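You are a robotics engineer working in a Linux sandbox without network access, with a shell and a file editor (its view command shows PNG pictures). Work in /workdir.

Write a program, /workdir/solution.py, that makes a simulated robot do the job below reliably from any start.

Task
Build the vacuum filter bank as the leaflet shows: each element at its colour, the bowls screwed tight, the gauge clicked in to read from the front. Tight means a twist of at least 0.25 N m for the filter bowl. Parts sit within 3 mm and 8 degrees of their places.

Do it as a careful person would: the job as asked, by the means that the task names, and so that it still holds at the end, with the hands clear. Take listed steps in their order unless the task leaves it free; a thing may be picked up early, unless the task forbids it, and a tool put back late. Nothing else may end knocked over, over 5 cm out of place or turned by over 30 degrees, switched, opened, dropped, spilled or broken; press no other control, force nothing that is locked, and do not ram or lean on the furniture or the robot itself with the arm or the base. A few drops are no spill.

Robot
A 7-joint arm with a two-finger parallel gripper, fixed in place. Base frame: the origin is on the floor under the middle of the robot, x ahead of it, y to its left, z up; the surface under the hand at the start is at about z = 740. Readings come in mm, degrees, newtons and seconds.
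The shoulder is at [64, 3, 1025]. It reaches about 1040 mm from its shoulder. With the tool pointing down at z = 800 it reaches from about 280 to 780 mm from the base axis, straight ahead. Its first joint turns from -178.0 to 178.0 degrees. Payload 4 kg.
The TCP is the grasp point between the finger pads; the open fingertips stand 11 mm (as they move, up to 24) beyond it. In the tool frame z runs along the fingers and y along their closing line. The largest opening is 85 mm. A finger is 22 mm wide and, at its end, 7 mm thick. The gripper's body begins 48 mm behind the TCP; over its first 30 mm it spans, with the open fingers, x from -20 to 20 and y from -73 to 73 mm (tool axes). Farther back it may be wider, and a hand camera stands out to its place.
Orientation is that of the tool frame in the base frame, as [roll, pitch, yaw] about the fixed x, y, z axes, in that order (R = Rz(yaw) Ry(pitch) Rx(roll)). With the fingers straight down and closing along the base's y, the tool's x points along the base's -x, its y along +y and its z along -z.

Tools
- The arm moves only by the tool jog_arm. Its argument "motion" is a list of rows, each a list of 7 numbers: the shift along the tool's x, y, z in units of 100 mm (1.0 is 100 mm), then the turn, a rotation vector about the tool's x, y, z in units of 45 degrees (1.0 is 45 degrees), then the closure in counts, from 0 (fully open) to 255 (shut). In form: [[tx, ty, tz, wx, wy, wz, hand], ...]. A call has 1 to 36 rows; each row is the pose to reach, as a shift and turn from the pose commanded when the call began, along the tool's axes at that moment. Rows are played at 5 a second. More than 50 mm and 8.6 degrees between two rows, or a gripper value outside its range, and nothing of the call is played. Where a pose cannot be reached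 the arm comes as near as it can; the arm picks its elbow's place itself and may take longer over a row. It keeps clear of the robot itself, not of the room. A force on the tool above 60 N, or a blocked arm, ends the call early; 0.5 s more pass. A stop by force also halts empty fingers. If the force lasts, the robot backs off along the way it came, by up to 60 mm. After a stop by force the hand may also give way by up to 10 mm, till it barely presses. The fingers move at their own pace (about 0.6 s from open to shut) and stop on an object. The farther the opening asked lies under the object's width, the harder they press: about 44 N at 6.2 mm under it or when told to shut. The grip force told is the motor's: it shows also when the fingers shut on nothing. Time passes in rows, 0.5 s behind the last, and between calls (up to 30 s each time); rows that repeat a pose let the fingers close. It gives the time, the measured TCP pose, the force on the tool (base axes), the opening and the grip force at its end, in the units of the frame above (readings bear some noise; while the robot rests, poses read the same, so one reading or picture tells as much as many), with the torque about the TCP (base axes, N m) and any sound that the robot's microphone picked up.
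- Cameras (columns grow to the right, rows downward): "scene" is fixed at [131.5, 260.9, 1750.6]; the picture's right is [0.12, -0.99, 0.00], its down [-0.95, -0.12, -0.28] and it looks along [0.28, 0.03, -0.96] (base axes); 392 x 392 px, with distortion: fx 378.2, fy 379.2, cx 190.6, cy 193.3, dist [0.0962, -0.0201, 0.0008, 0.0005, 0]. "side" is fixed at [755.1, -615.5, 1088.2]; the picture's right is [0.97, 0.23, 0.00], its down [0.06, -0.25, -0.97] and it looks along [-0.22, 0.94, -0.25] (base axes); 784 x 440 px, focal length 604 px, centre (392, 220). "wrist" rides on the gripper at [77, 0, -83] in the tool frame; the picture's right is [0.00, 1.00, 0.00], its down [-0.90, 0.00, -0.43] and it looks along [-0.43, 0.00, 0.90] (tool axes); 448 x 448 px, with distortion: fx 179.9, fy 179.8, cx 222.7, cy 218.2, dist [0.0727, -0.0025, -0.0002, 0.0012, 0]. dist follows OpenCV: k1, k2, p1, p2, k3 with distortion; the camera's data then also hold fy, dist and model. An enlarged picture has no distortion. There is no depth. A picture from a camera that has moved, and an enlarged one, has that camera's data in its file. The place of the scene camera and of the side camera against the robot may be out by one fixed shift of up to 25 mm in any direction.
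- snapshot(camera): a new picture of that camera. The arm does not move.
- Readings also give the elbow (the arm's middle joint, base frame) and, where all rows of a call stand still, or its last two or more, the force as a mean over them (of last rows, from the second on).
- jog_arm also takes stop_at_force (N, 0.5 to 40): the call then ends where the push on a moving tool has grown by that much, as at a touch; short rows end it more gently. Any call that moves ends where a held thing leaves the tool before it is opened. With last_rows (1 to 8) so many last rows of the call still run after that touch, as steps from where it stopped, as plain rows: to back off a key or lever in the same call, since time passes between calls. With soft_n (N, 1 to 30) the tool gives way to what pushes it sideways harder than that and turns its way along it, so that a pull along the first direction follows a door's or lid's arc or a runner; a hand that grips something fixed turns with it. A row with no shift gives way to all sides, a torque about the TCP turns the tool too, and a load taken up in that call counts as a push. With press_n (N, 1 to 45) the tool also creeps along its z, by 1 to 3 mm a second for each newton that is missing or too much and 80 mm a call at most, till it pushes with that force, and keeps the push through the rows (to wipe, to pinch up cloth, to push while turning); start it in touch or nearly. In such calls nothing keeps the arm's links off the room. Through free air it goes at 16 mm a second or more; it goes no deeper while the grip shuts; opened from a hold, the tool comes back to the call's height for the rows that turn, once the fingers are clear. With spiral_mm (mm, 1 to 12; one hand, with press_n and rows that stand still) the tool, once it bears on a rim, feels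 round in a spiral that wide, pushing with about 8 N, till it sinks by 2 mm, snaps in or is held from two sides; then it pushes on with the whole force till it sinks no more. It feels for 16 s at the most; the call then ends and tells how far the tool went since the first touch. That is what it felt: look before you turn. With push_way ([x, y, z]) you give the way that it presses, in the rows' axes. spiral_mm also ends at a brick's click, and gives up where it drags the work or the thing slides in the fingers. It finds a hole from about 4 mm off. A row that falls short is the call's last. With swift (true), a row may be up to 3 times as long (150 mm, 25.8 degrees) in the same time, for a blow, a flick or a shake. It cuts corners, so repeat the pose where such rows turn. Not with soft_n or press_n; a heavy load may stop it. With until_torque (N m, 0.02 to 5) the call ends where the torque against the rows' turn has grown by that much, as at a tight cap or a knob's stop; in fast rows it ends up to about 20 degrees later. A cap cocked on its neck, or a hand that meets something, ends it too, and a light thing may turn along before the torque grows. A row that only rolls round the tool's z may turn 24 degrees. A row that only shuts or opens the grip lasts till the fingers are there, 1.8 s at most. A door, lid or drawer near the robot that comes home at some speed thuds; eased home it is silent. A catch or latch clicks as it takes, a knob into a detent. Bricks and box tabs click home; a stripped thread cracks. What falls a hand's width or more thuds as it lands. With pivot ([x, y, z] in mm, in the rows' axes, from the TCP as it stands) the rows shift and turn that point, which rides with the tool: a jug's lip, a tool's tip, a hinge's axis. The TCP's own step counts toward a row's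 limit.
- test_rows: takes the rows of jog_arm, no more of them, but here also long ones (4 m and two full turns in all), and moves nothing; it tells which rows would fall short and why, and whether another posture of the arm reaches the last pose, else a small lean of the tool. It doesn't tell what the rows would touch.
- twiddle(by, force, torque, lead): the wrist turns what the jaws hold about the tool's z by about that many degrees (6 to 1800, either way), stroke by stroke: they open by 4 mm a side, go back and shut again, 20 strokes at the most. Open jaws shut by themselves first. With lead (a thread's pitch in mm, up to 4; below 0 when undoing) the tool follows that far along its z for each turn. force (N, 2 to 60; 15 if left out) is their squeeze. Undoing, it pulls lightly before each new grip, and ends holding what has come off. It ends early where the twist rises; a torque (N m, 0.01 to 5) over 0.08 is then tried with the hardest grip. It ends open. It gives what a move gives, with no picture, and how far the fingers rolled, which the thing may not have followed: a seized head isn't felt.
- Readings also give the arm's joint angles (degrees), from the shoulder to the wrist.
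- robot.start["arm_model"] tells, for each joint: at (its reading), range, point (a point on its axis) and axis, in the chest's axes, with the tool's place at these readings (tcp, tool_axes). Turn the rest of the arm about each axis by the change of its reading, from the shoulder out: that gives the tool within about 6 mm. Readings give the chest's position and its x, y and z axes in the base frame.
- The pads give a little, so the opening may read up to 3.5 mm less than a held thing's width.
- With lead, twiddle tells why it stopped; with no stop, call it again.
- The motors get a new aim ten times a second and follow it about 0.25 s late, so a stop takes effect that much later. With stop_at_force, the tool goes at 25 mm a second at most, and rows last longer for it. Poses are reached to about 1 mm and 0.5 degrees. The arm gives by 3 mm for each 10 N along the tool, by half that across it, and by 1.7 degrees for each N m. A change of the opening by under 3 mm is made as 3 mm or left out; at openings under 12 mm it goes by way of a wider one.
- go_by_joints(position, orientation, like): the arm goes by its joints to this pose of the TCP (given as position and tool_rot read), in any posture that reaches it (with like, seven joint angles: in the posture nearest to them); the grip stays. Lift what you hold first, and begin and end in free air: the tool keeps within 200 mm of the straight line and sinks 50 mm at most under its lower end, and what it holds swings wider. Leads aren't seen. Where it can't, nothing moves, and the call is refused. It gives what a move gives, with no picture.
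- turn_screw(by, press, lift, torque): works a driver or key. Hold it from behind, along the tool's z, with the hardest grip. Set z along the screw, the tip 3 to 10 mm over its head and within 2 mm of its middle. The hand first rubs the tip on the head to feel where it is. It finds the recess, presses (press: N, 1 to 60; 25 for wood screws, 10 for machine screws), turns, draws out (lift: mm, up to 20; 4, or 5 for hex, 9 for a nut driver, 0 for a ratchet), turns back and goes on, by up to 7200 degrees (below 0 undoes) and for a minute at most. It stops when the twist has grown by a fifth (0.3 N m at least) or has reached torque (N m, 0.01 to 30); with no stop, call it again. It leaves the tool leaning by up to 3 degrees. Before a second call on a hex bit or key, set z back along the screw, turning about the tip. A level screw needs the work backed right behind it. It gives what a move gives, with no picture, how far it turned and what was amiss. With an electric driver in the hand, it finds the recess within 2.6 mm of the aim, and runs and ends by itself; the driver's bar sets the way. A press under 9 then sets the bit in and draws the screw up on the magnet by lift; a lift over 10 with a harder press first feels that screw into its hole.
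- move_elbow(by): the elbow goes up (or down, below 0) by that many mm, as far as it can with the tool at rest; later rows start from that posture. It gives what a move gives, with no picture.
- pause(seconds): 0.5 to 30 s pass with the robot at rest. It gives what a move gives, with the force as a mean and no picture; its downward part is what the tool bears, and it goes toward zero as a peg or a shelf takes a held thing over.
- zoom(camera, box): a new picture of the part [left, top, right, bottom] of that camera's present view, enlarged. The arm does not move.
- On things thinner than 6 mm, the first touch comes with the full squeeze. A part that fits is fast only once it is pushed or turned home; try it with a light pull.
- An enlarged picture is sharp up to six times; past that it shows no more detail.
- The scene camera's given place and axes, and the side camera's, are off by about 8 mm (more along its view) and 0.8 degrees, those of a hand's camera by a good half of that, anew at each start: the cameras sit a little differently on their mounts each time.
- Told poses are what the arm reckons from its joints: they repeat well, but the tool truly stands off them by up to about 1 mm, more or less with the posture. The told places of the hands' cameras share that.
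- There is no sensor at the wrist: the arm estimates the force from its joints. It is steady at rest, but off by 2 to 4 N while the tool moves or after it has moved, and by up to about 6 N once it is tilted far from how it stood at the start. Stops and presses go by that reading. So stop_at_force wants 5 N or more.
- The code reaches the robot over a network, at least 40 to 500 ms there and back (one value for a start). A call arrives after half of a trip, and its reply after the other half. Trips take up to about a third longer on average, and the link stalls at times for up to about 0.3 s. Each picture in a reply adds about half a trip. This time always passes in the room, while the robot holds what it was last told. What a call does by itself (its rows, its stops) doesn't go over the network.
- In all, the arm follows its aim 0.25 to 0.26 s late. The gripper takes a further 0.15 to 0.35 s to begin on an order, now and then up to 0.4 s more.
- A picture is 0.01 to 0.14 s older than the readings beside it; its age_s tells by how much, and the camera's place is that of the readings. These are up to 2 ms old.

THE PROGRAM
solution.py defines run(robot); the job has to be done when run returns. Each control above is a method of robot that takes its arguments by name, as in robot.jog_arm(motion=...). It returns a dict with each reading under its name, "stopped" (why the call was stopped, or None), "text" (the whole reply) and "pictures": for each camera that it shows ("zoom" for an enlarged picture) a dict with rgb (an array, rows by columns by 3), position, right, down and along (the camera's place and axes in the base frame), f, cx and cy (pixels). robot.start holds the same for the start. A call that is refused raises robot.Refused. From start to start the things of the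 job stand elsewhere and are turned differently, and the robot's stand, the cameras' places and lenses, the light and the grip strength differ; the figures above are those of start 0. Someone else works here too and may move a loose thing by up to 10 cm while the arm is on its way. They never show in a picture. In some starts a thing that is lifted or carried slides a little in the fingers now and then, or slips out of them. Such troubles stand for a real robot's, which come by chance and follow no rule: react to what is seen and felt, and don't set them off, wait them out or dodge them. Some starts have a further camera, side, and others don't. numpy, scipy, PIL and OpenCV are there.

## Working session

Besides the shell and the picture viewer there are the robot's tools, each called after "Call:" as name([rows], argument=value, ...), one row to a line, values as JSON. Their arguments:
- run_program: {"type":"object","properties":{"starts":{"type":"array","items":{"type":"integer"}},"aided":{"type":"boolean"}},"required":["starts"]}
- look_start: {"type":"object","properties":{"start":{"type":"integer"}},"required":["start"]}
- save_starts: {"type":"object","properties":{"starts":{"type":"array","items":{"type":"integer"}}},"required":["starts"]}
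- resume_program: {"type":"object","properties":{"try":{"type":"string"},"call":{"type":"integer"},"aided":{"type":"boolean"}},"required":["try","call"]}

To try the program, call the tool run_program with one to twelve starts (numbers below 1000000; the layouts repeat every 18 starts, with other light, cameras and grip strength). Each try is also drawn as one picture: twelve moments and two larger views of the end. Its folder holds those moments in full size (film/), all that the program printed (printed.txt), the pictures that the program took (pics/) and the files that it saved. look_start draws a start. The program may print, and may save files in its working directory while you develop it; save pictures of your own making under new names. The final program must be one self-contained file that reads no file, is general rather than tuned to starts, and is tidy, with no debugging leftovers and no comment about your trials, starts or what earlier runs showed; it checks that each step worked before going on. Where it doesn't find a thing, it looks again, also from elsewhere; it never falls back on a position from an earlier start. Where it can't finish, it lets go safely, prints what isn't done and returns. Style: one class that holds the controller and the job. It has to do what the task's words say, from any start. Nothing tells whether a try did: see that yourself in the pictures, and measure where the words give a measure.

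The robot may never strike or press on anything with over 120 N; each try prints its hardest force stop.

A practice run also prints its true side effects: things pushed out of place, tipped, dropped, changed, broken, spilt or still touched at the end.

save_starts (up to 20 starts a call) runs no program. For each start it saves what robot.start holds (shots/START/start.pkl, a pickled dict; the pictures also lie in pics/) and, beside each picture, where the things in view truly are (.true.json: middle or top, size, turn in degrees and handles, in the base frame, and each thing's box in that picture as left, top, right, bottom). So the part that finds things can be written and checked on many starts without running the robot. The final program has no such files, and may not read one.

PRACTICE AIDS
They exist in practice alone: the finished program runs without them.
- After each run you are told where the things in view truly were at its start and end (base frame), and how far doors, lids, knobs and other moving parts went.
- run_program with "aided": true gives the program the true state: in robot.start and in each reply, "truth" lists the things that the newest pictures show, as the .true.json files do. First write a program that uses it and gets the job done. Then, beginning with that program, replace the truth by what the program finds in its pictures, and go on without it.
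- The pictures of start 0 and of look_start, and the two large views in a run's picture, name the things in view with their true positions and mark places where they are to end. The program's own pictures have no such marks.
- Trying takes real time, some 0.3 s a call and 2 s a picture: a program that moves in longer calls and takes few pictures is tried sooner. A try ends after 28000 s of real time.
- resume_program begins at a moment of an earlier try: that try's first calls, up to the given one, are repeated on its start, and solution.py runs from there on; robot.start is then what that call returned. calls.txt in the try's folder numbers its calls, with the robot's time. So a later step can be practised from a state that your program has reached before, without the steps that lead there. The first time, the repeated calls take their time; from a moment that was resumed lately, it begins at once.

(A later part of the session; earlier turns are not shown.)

```bash
cd /workdir; ls; wc src/*; cat src/10_geom.py src/20_cam.py
```

```text
base.py
dev.py
exp1.py
m1.py
m2.py
m3.py
meas.py
mont.py
par_man.pkl
pics
runs
shots
show_truth.py
solution.py
src
start0
t1.py
truth.py
v
   56   145  1291 src/10_geom.py
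   52   305  2724 src/20_cam.py
  238  1660 12639 src/30_edges.py
   41   308  2057 src/40_models.py
   54   324  2673 src/50_find.py
  151  1071  7763 src/60_arm.py
  592  3813 29147 total
import functools
import itertools
import math
from types import SimpleNamespace as Record

import cv2
import numpy as np
from scipy.spatial.transform import Rotation

UP = np.array([0.0, 0.0, 1.0])


# ---------------------------------------------------------------- poses (4 x 4, mm)

def unit(v):
    return v / np.maximum(np.linalg.norm(v, axis=-1, keepdims=True), 1e-12)


def pose(rotation=np.eye(3), position=(0.0, 0.0, 0.0)):
    T = np.eye(4)
    T[:3, :3], T[:3, 3] = rotation, position
    return T


def inverse(T):
    return pose(T[:3, :3].T, -T[:3, :3].T @ T[:3, 3])


def apply(T, points):
    return np.asarray(points, float) @ T[:3, :3].T + T[:3, 3]


def shift(x=0.0, y=0.0, z=0.0):
    return pose(position=(x, y, z))


def turn(x=0.0, y=0.0, z=0.0):
    """Rotation by a rotation vector in degrees."""
    return pose(cv2.Rodrigues(np.radians([x, y, z]).astype(float))[0])


def twist_of(T):
    """Shift (mm) and rotation vector (degrees) of a pose."""
    return T[:3, 3].copy(), Rotation.from_matrix(T[:3, :3]).as_rotvec(degrees=True)


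def angle_between(a, b):
    return math.degrees(math.acos(np.clip(unit(a) @ unit(b), -1.0, 1.0)))


def heading(v):
    return math.degrees(math.atan2(v[1], v[0]))


def wrap(degrees):
    return (degrees + 180.0) % 360.0 - 180.0


# ---------------------------------------------------------------- cameras

def told_camera(picture):
    """Pose of a picture's camera as told: x right, y down, z along the view."""
    u, _, vt = np.linalg.svd(np.array([picture["right"], picture["down"], picture["along"]], float).T)
    return pose(u @ vt, picture["position"])


def make_view(picture, camera):
    """A picture, freed of distortion, with its lens data, its camera's pose and its colour gradients."""
    rgb = np.asarray(picture["rgb"], np.float32)
    focal = np.array([picture["f"], picture.get("fy", picture["f"])], float)
    centre = np.array([picture["cx"], picture["cy"]], float) - 0.5
    if "dist" in picture:
        lens = np.array([[focal[0], 0, centre[0]], [0, focal[1], centre[1]], [0, 0, 1]])
        maps = cv2.initUndistortRectifyMap(lens, np.array(picture["dist"], float), None, lens,
                                           rgb.shape[1::-1], cv2.CV_32FC1)
        rgb = cv2.remap(rgb, *maps, cv2.INTER_LINEAR, borderMode=cv2.BORDER_REPLICATE)
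    tone = cv2.GaussianBlur(np.sqrt(rgb + 4.0), (0, 0), 0.8)
    gx, gy = (cv2.Scharr(tone, cv2.CV_32F, dx, 1 - dx, scale=1 / 32) for dx in (1, 0))
    grain = float(np.percentile(np.sqrt((gx ** 2 + gy ** 2).sum(2)), 35))
    return Record(rgb=rgb, gx=gx, gy=gy, faint=max(0.06, 2.2 * grain), camera=camera,
                  size=np.array(rgb.shape[1::-1]), focal=focal, centre=centre)


def project(view, points, camera=None):
    """Pixels of base-frame points; points behind the camera land far outside."""
    camera = view.camera if camera is None else camera
    v = (np.asarray(points, float) - camera[:3, 3]) @ camera[:3, :3]
    return view.centre + view.focal * v[..., :2] / np.maximum(v[..., 2:], 1e-3)


def on_level(view, pixels, z):
    """Where the rays of pixels meet the level plane at height z."""
    flat = (np.asarray(pixels, float) - view.centre) / view.focal
    rays = np.concatenate([flat, np.ones_like(flat[..., :1])], -1) @ view.camera[:3, :3].T
    return view.camera[:3, 3] + rays * (z - view.camera[2, 3]) / np.minimum(rays[..., 2:], -0.02)


def inside(view, pixels, margin=2.0):
    return np.all((pixels >= margin) & (pixels <= view.size - 1 - margin), axis=-1)


def sample(image, pixels):
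    """Bilinear samples of an image at an array of pixels."""
    flat = np.clip(pixels, -1e4, 1e4).reshape(1, -1, 2).astype(np.float32)
    parts = [cv2.remap(image, flat[:, k:k + 30000], None, cv2.INTER_LINEAR, borderMode=cv2.BORDER_REPLICATE)[0]
             for k in range(0, flat.shape[1], 30000)]
    values = np.concatenate(parts) if parts else np.zeros((0,) + image.shape[2:], image.dtype)
    return values.reshape(pixels.shape[:-1] + image.shape[2:])
```

```bash
cd /workdir; cat src/30_edges.py
```

```text
# ---------------------------------------------------------------- shapes and their edges

def circle_points(x, y, radius, z, count):
    a = np.linspace(0, 2 * np.pi, count, endpoint=False) + 0.03
    return np.stack([x + radius * np.cos(a), y + radius * np.sin(a), np.full_like(a, z)], 1)


def rectangle(x0, x1, y0, y1, z):
    corners = [(x0, y0, z), (x1, y0, z), (x1, y1, z), (x0, y1, z)]
    return list(zip(corners, corners[1:] + corners[:1]))


def make_shape(cylinders=(), circles=(), boxes=(), lines=(), glass=(), dome=None, paint=()):
    """A rigid shape, by what shows in pictures.

    cylinders and glass (which hides nothing): (x, y, radius, bottom, top), upright.
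    circles: (x, y, radius, z).  boxes: (low corner, high corner).  lines: (from, to).
    dome: a rounded shoulder round the z axis (radius, z and size of the rounding).
    paint: (colour name, points on the surface).
    """
    points, tangents = [np.zeros((0, 3))], [np.zeros((0, 3))]
    for x, y, r, z in circles:
        points.append(circle_points(x, y, r, z, 24 if r < 7.3 else 36 if r < 14 else 56))
        tangents.append(np.cross(UP, points[-1] - (x, y, z)) / r)
    for start, end in lines:
        start, end = np.array(start, float), np.array(end, float)
        length = np.linalg.norm(end - start)
        f = np.linspace(0.08, 0.92, 6 if length < 32 else 14 if length < 130 else 30)[:, None]
        points.append(start + f * (end - start))
        tangents.append(np.tile(unit(end - start), (len(f), 1)))
    cylinders, glass = (np.array(c, float).reshape(-1, 5) for c in (cylinders, glass))
    boxes = np.array(boxes, float).reshape(-1, 2, 3)
    corners = np.concatenate([boxes.reshape(-1, 3)] + [[(x - r, y - r, bottom), (x + r, y + r, top)]
                                                       for x, y, r, bottom, top in (*cylinders, *glass)])
    return Record(points=np.concatenate(points), tangents=np.concatenate(tangents), cylinders=cylinders, glass=glass,
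                  boxes=boxes, dome=dome, paint=paint, bounds=np.array([corners.min(0), corners.max(0)]))


def hidden_by(shape, points, eye, grow=-0.3):
    """Which points have the shape between them and the eye (all in the shape's frame)."""
    ray = eye - points
    ray = np.where(np.abs(ray) < 1e-9, 1e-9, ray)
    hidden = np.zeros(len(points), bool)
    for x, y, r, bottom, top in shape.cylinders:
        a, b = (bottom - grow - points[:, 2]) / ray[:, 2], (top + grow - points[:, 2]) / ray[:, 2]
        enter, leave = np.maximum(np.minimum(a, b), 0.0), np.minimum(np.maximum(a, b), 1.0)
        flat = points[:, :2] - (x, y)
        nearest = -(flat * ray[:, :2]).sum(1) / (ray[:, :2] ** 2).sum(1)
        at = np.minimum(np.maximum(nearest, enter), leave)
        hidden |= (enter < leave) & (((flat + at[:, None] * ray[:, :2]) ** 2).sum(1) < (r + grow) ** 2)
    for low, high in shape.boxes:
        a, b = (low - grow - points) / ray, (high + grow - points) / ray
        hidden |= np.maximum(np.minimum(a, b).max(1), 0.0) < np.minimum(np.maximum(a, b).min(1), 1.0)
    return hidden


def outline(shape, eye):
    """The shape's edge points and tangents, with its silhouettes, and which of them the eye sees."""
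    points, tangents = [shape.points], [shape.tangents]
    for x, y, r, bottom, top in np.concatenate([shape.cylinders, shape.glass]):
        if top - bottom < 8.5:
            continue
        to_eye = eye[:2] - (x, y)
        distance = np.linalg.norm(to_eye)
        z = np.linspace(bottom + 1.5, top - 1.5, 5 if top - bottom < 25 else 14)
        for side in (-1, 1):
            a = math.atan2(to_eye[1], to_eye[0]) + side * math.acos(min(1.0, r / max(distance, 1e-6)))
            reach = r if distance > r + 0.1 * abs(eye[2]) else 0.0
            points.append(np.stack([np.full_like(z, x + reach * math.cos(a)),
                                    np.full_like(z, y + reach * math.sin(a)), z], 1))
            tangents.append(np.tile(UP if reach else 0 * UP, (len(z), 1)))
    if shape.dome:
        r, z, size = shape.dome
        out = circle_points(0, 0, 1, 0, 56)
        to_eye = eye - (r + size / 2) * out - (z + size / 2) * UP
        slope = np.arctan(-(to_eye * out).sum(1) / np.where(to_eye[:, 2] == 0, 1e-9, to_eye[:, 2]))[:, None]
        points.append((r + size * np.cos(slope)) * out + (z + size * np.sin(slope)) * UP)
        tangents.append(np.cross(UP, out) * (slope > 0))
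    points, tangents = np.concatenate(points), np.concatenate(tangents)
    return points, tangents, tangents.any(1) & ~hidden_by(shape, points, eye)


def unhidden(view, points, blockers):
    """Which base-frame points lie in the picture with none of the blockers (shape, pose) before them."""
    seen = inside(view, project(view, points))
    for shape, T in blockers:
        back = inverse(T)
        seen[seen] = ~hidden_by(shape, apply(back, points[seen]), apply(back, view.camera[:3, 3]), grow=0.3)
    return seen


def visible_edges(shape, T, view, blockers=()):
    """Base-frame points and tangents of a placed shape's edges that show in a view, and their share."""
    points, tangents, seen = outline(shape, apply(inverse(T), view.camera[:3, 3]))
    points, tangents = apply(T, points[seen]), tangents[seen] @ T[:3, :3].T
    seen = unhidden(view, points, blockers)
    return points[seen], tangents[seen], seen.mean() if len(seen) else 0.0


def pixels_per_mm(view, points):
    return view.focal[0] / np.linalg.norm(points - view.camera[:3, 3], axis=-1)


def edge_normals(view, points, tangents):
    """Pixels of base-frame edge points and the edges' normals in the picture."""
    pixels = project(view, points)
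    along = unit(project(view, points + 0.2 * tangents) - pixels)
    return pixels, np.stack([-along[:, 1], along[:, 0]], 1)


def nearest_edges(view, pixels, normals, reach):
    """Search along each normal, up to reach pixels, for an edge that runs the same way.

    Gives the offsets of the edges found and a weight for each, from 0 to 1.
    """
    steps = np.arange(-math.ceil(reach) - 1, math.ceil(reach) + 1.1, 0.5)
    along = np.stack([normals[:, 1], -normals[:, 0]], 1)
    grid = (pixels[:, None, None] + steps[None, :, None, None] * normals[:, None, None]
            + np.array([-1.5, 0.0, 1.5])[None, None, :, None] * along[:, None, None])
    gx, gy = sample(view.gx, grid).mean(2), sample(view.gy, grid).mean(2)
    across = np.linalg.norm(gx * normals[:, None, :1] + gy * normals[:, None, 1:], axis=2)
    askew = np.linalg.norm(gx * along[:, None, :1] + gy * along[:, None, 1:], axis=2)
    left, mid, right = across[:, :-2], across[:, 1:-1], across[:, 2:]
    quality = mid ** 2 / (mid ** 2 + 8 * askew[:, 1:-1] ** 2 + view.faint ** 2)
    merit = np.where((mid >= left) & (mid > right), quality * mid ** 0.3, 0.0)
    merit *= np.exp(-0.5 * (steps[1:-1] / (0.7 * reach)) ** 2)
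    at = np.arange(len(pixels)), merit.argmax(1)
    bend = np.minimum(left[at] - 2 * mid[at] + right[at], -1e-6)
    offsets = steps[1:-1][at[1]] + 0.25 * np.clip((left[at] - right[at]) / bend, -1, 1)
    return offsets, np.where(merit[at] > 0, quality[at], 0.0)


def match_edges(shape, T, view, blockers, reach):
    """Pair a placed shape's edge points with edges of the picture up to reach mm away."""
    points, tangents, share = visible_edges(shape, T, view, blockers)
    if len(points) < 4:
        return None
    pixels, normals = edge_normals(view, points, tangents)
    scale = pixels_per_mm(view, points)
    offsets, weights = nearest_edges(view, pixels, normals, float(np.clip(reach * scale.mean(), 2.0, 40.0)))
    return Record(view=view, points=points, normals=normals, found=pixels + offsets[:, None] * normals,
                  offsets=offsets, weights=weights, scale=scale, share=share)


def misfit(match, points, camera=None):
    """Distances (mm) of points from the picture's edges that they were paired with."""
    return ((project(match.view, points, camera) - match.found) * match.normals).sum(1) / match.scale


def robust_step(residuals, weights, spread, offset, width):
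    """One robust Gauss-Newton step for residuals(step), with a prior of that spread on offset + step."""
    r = residuals(np.zeros(len(spread)))
    J = np.stack([(residuals(step) - r) / 0.01 for step in 0.01 * np.eye(len(spread))], 1)
    prior, step = 1.0 / np.square(spread), np.zeros(len(spread))
    for soft in (2.0 * width, width, width):
        w = weights / (1 + ((r + J @ step) / soft) ** 2) / max(0.6, width) ** 2
        step = -np.linalg.solve(J.T @ (J * w[:, None]) + np.diag(prior), J.T @ (w * r) + prior * offset)
    return step


def fit(shape, T, views, spread, reaches, blockers=lambda view: (), pivot=(0.0, 0.0, 0.0)):
    """Move a pose till the shape's edges lie on those of the views.

    spread: how far it may be off, as x, y, z (mm) and turns about these axes (degrees) through pivot.
    """
    middle = apply(T, pivot)

    def mover(v):
        return shift(*(middle + v[:3])) @ turn(*v[3:]) @ shift(*-middle)

    state = np.zeros(6)
    for reach in reaches:
        matches = [match_edges(shape, mover(state) @ T, view, blockers(view), reach) for view in views]
        matches = [match for match in matches if match]
        if not matches:
            break
        undo = inverse(mover(state))

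        def residuals(step):
            change = mover(state + step) @ undo
            return np.concatenate([misfit(match, apply(change, match.points)) for match in matches])

        width = max(0.3 * reach, 0.4 / matches[0].scale.mean())
        state = state + robust_step(residuals, np.concatenate([m.weights for m in matches]), spread, state, width)
    return mover(state) @ T


def edge_support(shape, T, view, blockers=(), tolerance=0.6):
    """How well the picture bears out a placed shape's edges (0 to 1), and the share of them in view."""
    match = match_edges(shape, T, view, blockers, 1.5 * tolerance)
    if match is None:
        return 0.0, 0.0
    allowed = np.maximum(tolerance * match.scale, 1.1)
    return float(np.mean(match.weights * np.exp(-0.5 * (match.offsets / allowed) ** 2))), match.share


def direction_map(view, blur):
    """Per pixel, the direction of the edge there as a unit vector of the doubled angle; nil where flat."""
    xx, yy, xy = ((a * b).sum(2) for a, b in ((view.gx, view.gx), (view.gy, view.gy), (view.gx, view.gy)))
    field = np.dstack([xx - yy, 2 * xy]) / (xx + yy + (1.5 * view.faint) ** 2)[..., None]
    field = cv2.GaussianBlur(field, (0, 0), blur)
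    return np.pad((field[..., 0] + 1j * field[..., 1]).astype(np.complex64), 1)


def search(shape, attitudes, places, view, field, count, apart):
    """Try the shape in each attitude (a pose) at each place; gives the best poses that are apart."""
    if not len(places):
        return []
    eye, axes = view.camera[:3, 3], view.camera[:3, :3]
    cell = 0.22 * np.linalg.norm(places.mean(0) - eye)
    cells = np.unique(np.floor((places[:, :2] - places[:, :2].min(0)) / cell), axis=0, return_inverse=True)[1].ravel()
    scores = np.zeros((len(attitudes), len(places)), np.float32)
    for members in (np.flatnonzero(cells == k) for k in range(cells.max() + 1)):
        middle = places[members].mean(0)
        moves = ((places[members] - middle) @ axes).astype(np.float32)[:, None]
        for k, attitude in enumerate(attitudes):
            T = shift(*middle) @ attitude
            points, tangents, seen = outline(shape, apply(inverse(T), eye))
            chosen = np.flatnonzero(seen)[::1 + seen.sum() // 100]
            points = apply(T, points[chosen])
            normals = edge_normals(view, points, tangents[chosen] @ T[:3, :3].T)[1]
            v = ((points - eye) @ axes).astype(np.float32) + moves
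            depth = np.maximum(v[..., 2], 1.0)
            column, row = (np.clip(v[..., i] / depth * float(view.focal[i]) + float(view.centre[i] + 1.5),
                                   0, int(view.size[i]) + 1).astype(np.int32) for i in (0, 1))
            wanted = ((normals[:, 0] - 1j * normals[:, 1]) ** 2).astype(np.complex64)
            scores[k, members] = (field.take(row * field.shape[1] + column) @ wanted).real / max(len(chosen), 20)
    found, turns = [], np.array([a[:3, :3] for a in attitudes])
    for _ in range(count):
        k, at = np.unravel_index(scores.argmax(), scores.shape)
        if scores[k, at] <= 0:
            break
        found.append((float(scores[k, at]), shift(*places[at]) @ attitudes[k]))
        alike = np.einsum("nij,ij->n", turns, turns[k]) > 1 + 2 * math.cos(math.radians(35))
        scores[np.ix_(alike, np.linalg.norm(places - places[at], axis=1) < apart)] = 0
    return found
```

```bash
cd /workdir; cat src/40_models.py src/50_find.py src/60_arm.py
```

```text
# ---------------------------------------------------------------- the things of the job
# Manifold, boards and leaflet: x to the right and y to the back as seen from the front, z up from the table.
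# Parts: z along the axis, from the end that goes down.

TABLE_Z = 740.0
BOARD_TOP = 8.0
STATIONS = (-102.0, -25.0, 52.0)
SOCKET_X = 114.9
BAR_TOP, BOSS_TOP, SPIGOT_TOP, SOCKET_TOP = 30.8, 45.0, 61.0, 43.6


def label_points(x):
    """Points of a station's label that its writing leaves free."""
    return np.array([(x + dx, y, 8.2) for dx in np.linspace(-25, 25, 7) for y in (-50.8, -37.4)])


MANIFOLD = make_shape(
    cylinders=[c for x in STATIONS for c in ((x, 0, 20.4, BAR_TOP, 42.6), (x, 0, 18.55, 42.6, BOSS_TOP),
                                             (x, 0, 4.76, BOSS_TOP, 59.7))] + [(SOCKET_X, 0, 9.6, BAR_TOP, SOCKET_TOP)],
    circles=[c for x in STATIONS for c in ((x, 0, 20.4, 42.6), (x, 0, 18.55, BOSS_TOP), (x, 0, 4.76, 59.7))]
    + [(SOCKET_X, 0, 9.6, SOCKET_TOP), (SOCKET_X, 0, 5.37, SOCKET_TOP)],
    boxes=[((-134.3, -31.2, 8), (132.5, 31.2, BAR_TOP)), ((-141.5, -56, 0), (137.5, 55.5, 7.5))],
    lines=[line for x in STATIONS for line in rectangle(x - 28, x + 28, -52.5, -35.7, 8.2)]
    + rectangle(-141.5, 137.5, -56, 55.5, 7.5))

BOARD_EDGES = rectangle(-130, 130, -120, 120, 7.3)
BOARD_SLAB = ((-130, -120, 0), (130, 120, BOARD_TOP))
BOARDS = (
    make_shape(cylinders=[c for x in (-85, 0, 85) for c in ((x, -66, 23, 8, 18), (x, -66, 19, 18, 21), (x, 8, 4.6, 8, 18))],
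               circles=[(x, -66, 18, 21) for x in (-85, 0, 85)], boxes=[BOARD_SLAB],
               lines=BOARD_EDGES + rectangle(-50, 50, -116, -98, 8.1)),
    make_shape(boxes=[BOARD_SLAB, ((-13, -63, 8), (13, -37, 22))],
               lines=BOARD_EDGES + rectangle(-50, 50, -116, -98, 8.1)))

LEAFLET_LEAN = turn(x=62.0)
LEAFLET = make_shape(
    boxes=[((-210, 0, -120), (210, 300, -0.5))],
    lines=rectangle(-210, 210, 0, 300, 0) + [((-202, y, 0), (202, y, 0)) for y in (136, 264)]
    + [((x, 8, 0), (x, 264, 0)) for x in (-101, 0, 101)])


# ---------------------------------------------------------------- finding things in pictures

def colour_at(view, points):
    return sample(view.rgb, project(view, points))


def label_colours(view, T):
    """The mean colour of each station's label, for a manifold at T."""
    return np.array([np.median(colour_at(view, apply(T, label_points(x))), axis=0) for x in STATIONS])


def level_places(view, step, mask=None, z=TABLE_Z):
    """Places on the table, step pixels apart, that the view shows (where a mask is set)."""
    pixels = np.stack(np.meshgrid(np.arange(0, view.size[0], step), np.arange(0, view.size[1], step)), -1)
    pixels = pixels.reshape(-1, 2)
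    if mask is not None:
        pixels = pixels[sample(mask.astype(np.float32), pixels) > 0.5]
    places = on_level(view, pixels, z)
    places[:, 2] = TABLE_Z
    return places[np.hypot(places[:, 0], places[:, 1]) < 1100]


def blue_mask(view):
    """Where the picture is bluer than most of it, with small holes closed."""
    smooth = cv2.GaussianBlur(view.rgb, (0, 0), 1.0) + 6.0
    blueness = np.log(smooth[..., 2] / smooth[..., 0])
    mask = (blueness > np.percentile(blueness, 25) + 0.3).astype(np.uint8)
    size = int(55 * pixels_per_mm(view, on_level(view, view.centre, TABLE_Z))) | 1
    return cv2.morphologyEx(mask, cv2.MORPH_CLOSE, np.ones((min(size, 99),) * 2, np.uint8))


def find_level(shape, view, places, yaws, blockers=(), lean=np.eye(4), loose=0.01):
    """Poses of a large thing that stands level on the table, the best borne out first: (support, pose)."""
    scale = float(pixels_per_mm(view, places.mean(0))) if len(places) else 1.0
    attitudes = [turn(z=yaw) @ lean for yaw in yaws]
    results = []
    for _, T in search(shape, attitudes, places, view, direction_map(view, max(1.2, 3 * scale)), 6, 25.0):
        T = fit(shape, T, [view], (15, 15, loose, 0.01, 0.01, 5), (8, 6, 4, 3, 2), lambda _: blockers)
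        support, share = edge_support(shape, T, view, blockers, tolerance=1.5)
        results.append((support * min(1.0, share / 0.6), T))
    return sorted(results, key=lambda result: -result[0])


def find_manifold(view, blockers=(), loose=0.01):
    """The manifold's pose in a wide view, or None."""
    step = max(2, int(5 * pixels_per_mm(view, on_level(view, view.centre, TABLE_Z))))
    places = level_places(view, step, blue_mask(view), TABLE_Z + 20)
    for support, T in find_level(MANIFOLD, view, places, range(0, 360, 5), blockers, loose=loose):
        red, green, blue = label_colours(view, T).T + 1.0
        if support > 0.33 and np.ptp(np.log(red / green)) > 0.4 and np.ptp(np.log(green / blue)) > 0.3:
            return T
    return None


# ---------------------------------------------------------------- the hand and the arm

POINT_DOWN = pose(np.diag([1.0, -1.0, -1.0]))
FULL_OPENING = 85.2


def counts_for(opening):
    return float(np.clip(round((FULL_OPENING - opening) / 0.3335), 0, 255))


def tip_reach(opening):
    """How far the fingertips stand beyond the TCP; they swing forward as they shut."""
    return 11.0 + math.sqrt(57.5 ** 2 - (37.0 - (85.4 - opening) / 2) ** 2) - 44.0


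def hand_boxes(opening):
    """The hand in the tool frame: (low corner, high corner, margin wanted round it)."""
    h, tip = opening / 2, tip_reach(opening)
    finger = [(11, h, h + 7, tip - 38, tip, 0.0), (8, h + 7, h + 13.5, tip - 38, tip - 5, 0.5),
              (14, h - 1, h + 31, tip - 58, tip - 38, 1.5), (19.5, max(h - 16, 0), max(h + 30, 52), -72, tip - 54, 3.0)]
    boxes = [((-x, min(s * y0, s * y1), z0), (x, max(s * y0, s * y1), z1), margin)
             for x, y0, y1, z0, z1, margin in finger for s in (-1, 1)]
    return boxes + [((-20, -70, -108), (20, 70, -62), 4.0), ((-54, -38, -140), (38, 38, -92), 5.0),
                    ((64, -15, -114), (100, 15, -80), 6.0), ((38, -49, -172), (78, 49, -138), 6.0)]


def hand_shape(opening):
    """What of the hand can stand in the hand camera's way."""
    return make_shape(boxes=[box[:2] for box in hand_boxes(opening)[:-2]])


def box_points(low, high, spacing):
    grid = np.stack(np.meshgrid(*(np.linspace(a, b, 1 + math.ceil((b - a) / spacing)) for a, b in zip(low, high))), -1)
    grid = grid.reshape(-1, 3)
    return grid[(np.isclose(grid, low) | np.isclose(grid, high)).any(1)]


@functools.lru_cache(maxsize=None)
def hand_balls(opening):
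    """The hand and the wrist as balls in the tool frame: rows of x, y, z, radius."""
    balls = [(0, 0, z, 52.0) for z in range(-170, -331, -40)]
    for low, high, margin in hand_boxes(opening):
        balls += [(*point, margin) for point in box_points(low, high, 4.5 + 3.0 * margin)]
    return np.array(balls, float)


def shape_distance(shape, points):
    """Distance of points (in the shape's frame) from the shape; below nil inside it."""
    distance = np.full(len(points), np.inf)
    for x, y, r, bottom, top in np.concatenate([shape.cylinders, shape.glass]):
        out = np.hypot(points[:, 0] - x, points[:, 1] - y) - r
        over = np.abs(points[:, 2] - (bottom + top) / 2) - (top - bottom) / 2
        distance = np.minimum(distance, np.hypot(np.maximum(out, 0), np.maximum(over, 0))
                              + np.minimum(np.maximum(out, over), 0))
    for low, high in shape.boxes:
        out = np.abs(points - (low + high) / 2) - (high - low) / 2
        distance = np.minimum(distance, np.linalg.norm(np.maximum(out, 0), axis=1) + np.minimum(out.max(1), 0))
    return distance


def clearance(balls, poses, things, enough=20.0):
    """The least gap, up to enough, between balls carried through poses and the things (shape, pose)."""
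    points = np.concatenate([apply(T, balls[:, :3]) for T in poses])
    radii = np.tile(balls[:, 3], len(poses))
    least = enough
    for shape, T in things:
        local = apply(inverse(T), points)
        near = np.all(np.abs(local - shape.bounds.mean(0)) - radii[:, None] < np.ptp(shape.bounds, axis=0) / 2 + least, 1)
        if near.any():
            least = min(least, float((shape_distance(shape, local[near]) - radii[near]).min()))
    return least


def arm_measures(start):
    """Shoulder place, link lengths and joint ranges from the robot's own arm model."""
    model, chest = start["arm_model"], np.array(start["chest position"], float)
    points = np.array(model["point"] + [model["tcp"]], float)
    upper, fore, hand = (np.linalg.norm(points[b] - points[a]) for a, b in ((1, 3), (3, 5), (5, 7)))
    return Record(shoulder=chest + (*points[0, :2], points[1, 2]), upper=upper, fore=fore, hand=hand,
                  ranges=np.array(model["range"], float))


def postures(arm, tools):
    """For tool poses: the easiest elbow-up joint angles, and their strain (infinite where out of reach)."""
    tools = np.asarray(tools).reshape(-1, 4, 4)
    wrist = tools[:, :3, 3] - arm.hand * tools[:, :3, 2] - arm.shoulder
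    span = np.linalg.norm(wrist, axis=1)
    bend = np.arccos(np.clip((span ** 2 - arm.upper ** 2 - arm.fore ** 2) / (2 * arm.upper * arm.fore), -1, 1))
    lift = np.arccos(wrist[:, 2] / span) - np.arctan2(arm.fore * np.sin(bend), arm.upper + arm.fore * np.cos(bend))
    swing = np.arctan2(wrist[:, 1], wrist[:, 0])
    upright = Rotation.from_euler("ZY", np.stack([swing, lift], 1))
    elbow = Rotation.from_rotvec(bend[:, None] * (0, 1, 0))
    best, least = np.zeros((len(tools), 7)), np.full(len(tools), np.inf)
    for swivel in (0, -15, 15, -30, 30):
        upper = Rotation.from_rotvec(unit(wrist) * math.radians(swivel)) * upright
        u = upper.as_matrix()
        w = (upper * elbow).inv().as_matrix() @ tools[:, :3, :3] * (-1, -1, 1)
        back = np.where(u[:, 0, 2] * np.cos(swing) + u[:, 1, 2] * np.sin(swing) < 0, -1.0, 1.0)
        q = np.degrees(np.stack([
            np.arctan2(back * u[:, 1, 2], back * u[:, 0, 2]), back * np.arccos(np.clip(u[:, 2, 2], -1, 1)),
            -np.arctan2(back * u[:, 2, 1], -back * u[:, 2, 0]), bend, -np.arctan2(w[:, 1, 2], w[:, 0, 2]),
            np.arccos(np.clip(w[:, 2, 2], -1, 1)), -np.arctan2(w[:, 2, 1], -w[:, 2, 0])], 1))
        room = np.minimum(q - arm.ranges[:, 0], arm.ranges[:, 1] - q) - (20, 10, 20, 6, 40, 6, 20)
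        room = np.column_stack([room, q[:, 5] - 12, q[:, 3] - 17])
        strain = ((np.maximum(1 - room / 25, 0) ** 2).sum(1) * 1.5 + (q[:, 6] / 130) ** 2 + (q[:, 4] / 120) ** 2
                  + (swivel / 25) ** 2)
        strain = np.where(room.min(1) < 0, np.inf, strain)
        better = strain < least
        best[better], least[better] = q[better], strain[better]
    return best, least


def stance(arm, T):
    """A tool pose as bearing and distance from the shoulder, height, lean (two angles) and spin."""
    offset = T[:3, 3] - arm.shoulder
    local = turn(z=-heading(offset)) @ pose(T[:3, :3]) @ POINT_DOWN
    lean = unit(np.cross(UP, local[:3, 2])) * angle_between(UP, local[:3, 2])
    spin = heading((turn(*-lean) @ local)[:3, 0])
    return np.array([heading(offset), np.hypot(*offset[:2]), T[2, 3], lean[0], lean[1], spin])


def stance_pose(arm, bearing, distance, height, lean_x=0.0, lean_y=0.0, spin=0.0):
    return (shift(*arm.shoulder[:2]) @ turn(z=bearing) @ shift(distance, 0, height)
            @ turn(lean_x, lean_y) @ turn(z=spin) @ POINT_DOWN)


def within_reach(arm, T):
    """The pose drawn in toward the robot as far as the arm's length demands."""
    wrist = T[:3, 3] - arm.hand * T[:3, 2] - arm.shoulder
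    allowed = math.sqrt(max((arm.upper + arm.fore - 6.0) ** 2 - wrist[2] ** 2, 0.0))
    return shift(*-unit(wrist[:2]) * max(np.hypot(*wrist[:2]) - allowed, 0.0)) @ T


def between(A, B, f):
    """The pose a fraction f of the way from A to B."""
    move, rotation = twist_of(inverse(A) @ B)
    return A @ shift(*(f * move)) @ turn(*(f * rotation))


def pace(way, step):
    """Poses along a way, one for each row, at most step mm apart, starting and ending gently."""
    legs = [twist_of(inverse(A) @ B) for A, B in zip(way, way[1:])]
    marks = np.cumsum([0.0] + [max(np.linalg.norm(move) / step, np.linalg.norm(rotation) / 7.5, 1e-6)
                               for move, rotation in legs])
    speeds = np.ones(max(1, math.ceil(marks[-1])))
    if marks[-1] > 2:
        speeds = np.concatenate([[0.35, 0.7], speeds[2:], [0.7, 0.35]])
    rows = np.interp(np.cumsum(speeds) / speeds.sum() * marks[-1], marks, np.arange(len(way)))
    return [between(way[k], way[k + 1], at - k) for at in rows for k in [min(int(at), len(way) - 2)]]
```

```bash
cd /workdir; cat dev.py base.py exp1.py truth.py mont.py; ls runs; ls v | head -100
```

```text
import pickle,glob,sys
from scipy.optimize import least_squares
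for f in sorted(glob.glob('/workdir/src/[1-9]*.py')): exec(compile(open(f).read(),f,'exec'))
def overlay(view,items,scale=2):
    im=cv2.resize(np.clip(view.rgb*(150/np.percentile(view.rgb,85)),0,255).astype(np.uint8),None,fx=scale,fy=scale,interpolation=cv2.INTER_CUBIC)
    for shape,T in items:
        P,Tn,vis=outline(shape,apply(inverse(T),view.camera[:3,3]))
        for u in project(view,apply(T,P[vis])):
            if np.abs(u).max()<5000: cv2.circle(im,tuple(int(round(x)) for x in (u+0.5)*scale-0.5),1,(255,0,255),-1)
    return im
def save(path,ims,cols):
    h=max(i.shape[0] for i in ims); w=max(i.shape[1] for i in ims); rows=(len(ims)+cols-1)//cols
    W=np.zeros((h*rows,w*cols,3),np.uint8)
    for k,i in enumerate(ims): W[h*(k//cols):h*(k//cols)+i.shape[0],w*(k%cols):w*(k%cols)+i.shape[1]]=i
    cv2.imwrite(path,W[...,::-1])
def dimfit(views,build,par,free,reaches,verbose=True):
    """par: dict; build(par)->list of (shape,T,view indices); camera correction in par c0..c5"""
    told=[v.told for v in views]
    def cam(p,i): return told[i]@shift(p['c0'],p['c1'],p['c2'])@turn(p['c3'],p['c4'],p['c5'])
    for reach in reaches:
        obs=[]
        for i,v in enumerate(views): v.camera=cam(par,i)
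        for k,(shape,T,idx) in enumerate(build(par)):
            for i in idx:
                v=views[i]; eye=apply(inverse(T),v.camera[:3,3]); P,Tn,vis=outline(shape,eye)
                px,n=edge_normals(v,apply(T,P),Tn@T[:3,:3].T); vis&=inside(v,px,8)
                if vis.sum()<3: continue
                ppm=v.focal[0]/np.linalg.norm(eye)
                off,w=nearest_edges(v,px[vis],n[vis],max(2,reach*ppm))
                obs.append((k,i,vis,px[vis]+off[:,None]*n[vis],n[vis],w/ppm))
        def res(x):
            p=dict(par); p.update(zip(free,x)); B=build(p); out=[]
            for k,i,vis,tg,n,w in obs:
                shape,T,_=B[k]; c=cam(p,i); P,_,_=outline(shape,apply(inverse(T),c[:3,3]))
                out.append(((project(views[i],apply(T,P[vis]),c)-tg)*n).sum(1)*w)
            return np.concatenate(out+[0.003*(x-x0)])
        x0=np.array([par[f] for f in free],float)
        r=least_squares(res,x0,loss='cauchy',f_scale=max(0.12,reach/4),max_nfev=8,diff_step=None); par.update(zip(free,r.x))
        if verbose: print(reach,'med',np.median(np.abs(r.fun)).round(3))
    for i,v in enumerate(views): v.camera=cam(par,i)
    return par
import math, pickle, time
import numpy as np
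import cv2
from scipy.spatial.transform import Rotation as Rot

def rotz(deg): return Rot.from_euler('z',deg,degrees=True).as_matrix()
def down(yaw, lean=0.0):
    """tool pointing down; camera (tool +x) lies toward azimuth yaw; lean>0 lifts the camera side"""
    return rotz(yaw) @ np.diag([1.0,-1.0,-1.0]) @ Rot.from_euler('y',lean,degrees=True).as_matrix()

class Arm:
    def __init__(s, robot):
        s.r=robot; s.grip=0; s.note(robot.start); s.shots=[]
    def note(s,rep):
        s.last=rep
        if 'position' in rep:
            s.p=np.array(rep['position'],float); s.R=Rot.from_euler('xyz',rep['tool_rot'],degrees=True).as_matrix()
            s.q=rep['joint angles']
        return rep
    def rows(s,p,R,step=30.0,turn=8.0,grip=None):
        d=s.R.T@(np.asarray(p,float)-s.p); w=Rot.from_matrix(s.R.T@R).as_rotvec(degrees=True)
        n=max(1,int(math.ceil(max(np.linalg.norm(d)/step,np.linalg.norm(w)/turn))))
        g=s.grip if grip is None else grip
        return n,[[*(d*k/n/100),*(w*k/n/45),g] for k in range(1,n+1)]
    def move(s,p,R=None,step=30.0,turn=8.0,grip=None,fix=True,**kw):
        R=s.R if R is None else R
        if grip is not None: s.grip=grip
        while True:
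            n,rows=s.rows(p,R,step,turn)
            rep=s.note(s.r.jog_arm(motion=[[float(v) for v in r] for r in rows[:36]],**kw))
            if n<=36 or rep['stopped']: break
        if fix and not rep['stopped'] and np.linalg.norm(s.p-p)>0.3:
            n,rows=s.rows(p,R,step,turn)
            rep=s.note(s.r.jog_arm(motion=[[float(v) for v in r] for r in (rows+rows[-1:]*2)[:36]],**kw))
        elif fix and not rep['stopped']: rep=s.hand(s.grip,2)
        return rep
    def hand(s,counts,n=1):
        s.grip=counts
        return s.note(s.r.jog_arm(motion=[[0,0,0,0,0,0,counts]]*n))
    def brief(s,tag=''):
        r=s.last
        extra=[l for l in r['text'].split('\n') if l.split(':')[0] not in ('time','position','tool_rot','force','ft_torque','gripper_width','gripper_force','joint angles','elbow','chest position','chest axes','mean force',"joints allow a turn about the tool's z of",'truth')]
        print(tag,'t',r.get('time'),'p',r.get('position'),'rot',r.get('tool_rot'),'F',r.get('force'),'T',r.get('ft_torque'),'w',r.get('gripper_width'),r.get('gripper_force'),'q',[round(v) for v in s.q],r['stopped'] or '',extra or '')
    def zoom_at(s,P,size,tag=''):
        c=s.p+s.R@np.array([77,0,-83.]); v=s.R.T@(np.asarray(P,float)-c)
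        z=v@[-0.43,0,0.903]; x=v[1]/z; y=v@[-0.903,0,-0.43]/z
        k=1+0.0727*(x*x+y*y)
        u,w=222.7+179.9*x*k,218.2+179.9*y*k; h=max(38,size/2/z*180)
        box=[int(max(0,u-h)),int(max(0,w-h)),int(min(448,u+h)),int(min(448,w+h))]
        rep=s.r.zoom(camera='wrist',box=box); pic=rep['pictures']['zoom']
        s.shots.append(dict(tag=tag,pic=pic,p=s.p.copy(),R=s.R.copy(),truth=rep.get('truth'),P=np.array(P),box=box))
        return rep
    def snap(s,cam,tag=''):
        rep=s.r.snapshot(camera=cam); pic=rep['pictures'][cam]
        s.shots.append(dict(tag=tag,pic=pic,p=s.p.copy(),R=s.R.copy(),truth=rep.get('truth')))
        return rep
    def save(s): pickle.dump(s.shots,open('shots.pkl','wb'))
def run(robot):
    a=Arm(robot)
    a.note(robot.go_by_joints(position=[480,-100,950],orientation=[180,0,0],like=[0,20,0,100,0,60,0]))
    cam=robot.start['pictures']['side']
    def side(P,size):
        v=np.array(P)-cam['position']; z=v@cam['along']; u=392+604.4*(v@cam['right'])/z; w=220+604.4*(v@cam['down'])/z
        h=size/2/z*604
        rep=robot.zoom(camera='side',box=[int(max(0,u-h*1.78)),int(max(0,w-h)),int(min(784,u+h*1.78)),int(min(440,w+h))]); a.shots.append(dict(pic=rep['pictures']['zoom'],p=a.p,R=a.R,w=a.last['gripper_width']))
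    d=np.array(cam['position'])-[480,-100,850]; az=math.degrees(math.atan2(d[1],d[0])); print(az,cam['position'])
    for yaw,g in ((az+90,0),(az,0),(az,95),(az,200)):
        a.move([480,-100,850],down(yaw),grip=g); a.hand(g,3); side([480,-100,940],290); a.snap('wrist'); a.shots[-1]['w']=a.last['gripper_width']
    a.save()
import json,pickle
def things(s):
    seen={}
    for c in ['scene','wrist','side']:
        try: t=json.load(open(f'/workdir/shots/{s}/pics/000_{c}.true.json'))
        except FileNotFoundError: continue
        for th in t['things']:
            seen[(th['name'],tuple(th['centre']))]=th
    return [seen[k] for k in sorted(seen)]
def start(s): return pickle.load(open(f'/workdir/shots/{s}/start.pkl','rb'))
import sys
from PIL import Image
def mont(out, files, cols, scale=1.0):
    ims=[Image.open(f).convert('RGB') for f in files]
    ims=[i.resize((int(i.width*scale),int(i.height*scale)),Image.LANCZOS) for i in ims]
    w=max(i.width for i in ims);h=max(i.height for i in ims)
    rows=(len(ims)+cols-1)//cols
    W=Image.new('RGB',(w*cols,h*rows))
    for k,i in enumerate(ims): W.paste(i,(w*(k%cols),h*(k//cols)))
    W.save(out)
if __name__=='__main__':
    mont(sys.argv[1],sys.argv[4:],int(sys.argv[2]),float(sys.argv[3]))
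002_start0
004_start10
005_start2
005_start4
005_start5
005_start7
006_start11
007_start10
008_start10
a.png
b.png
scenes.png
```

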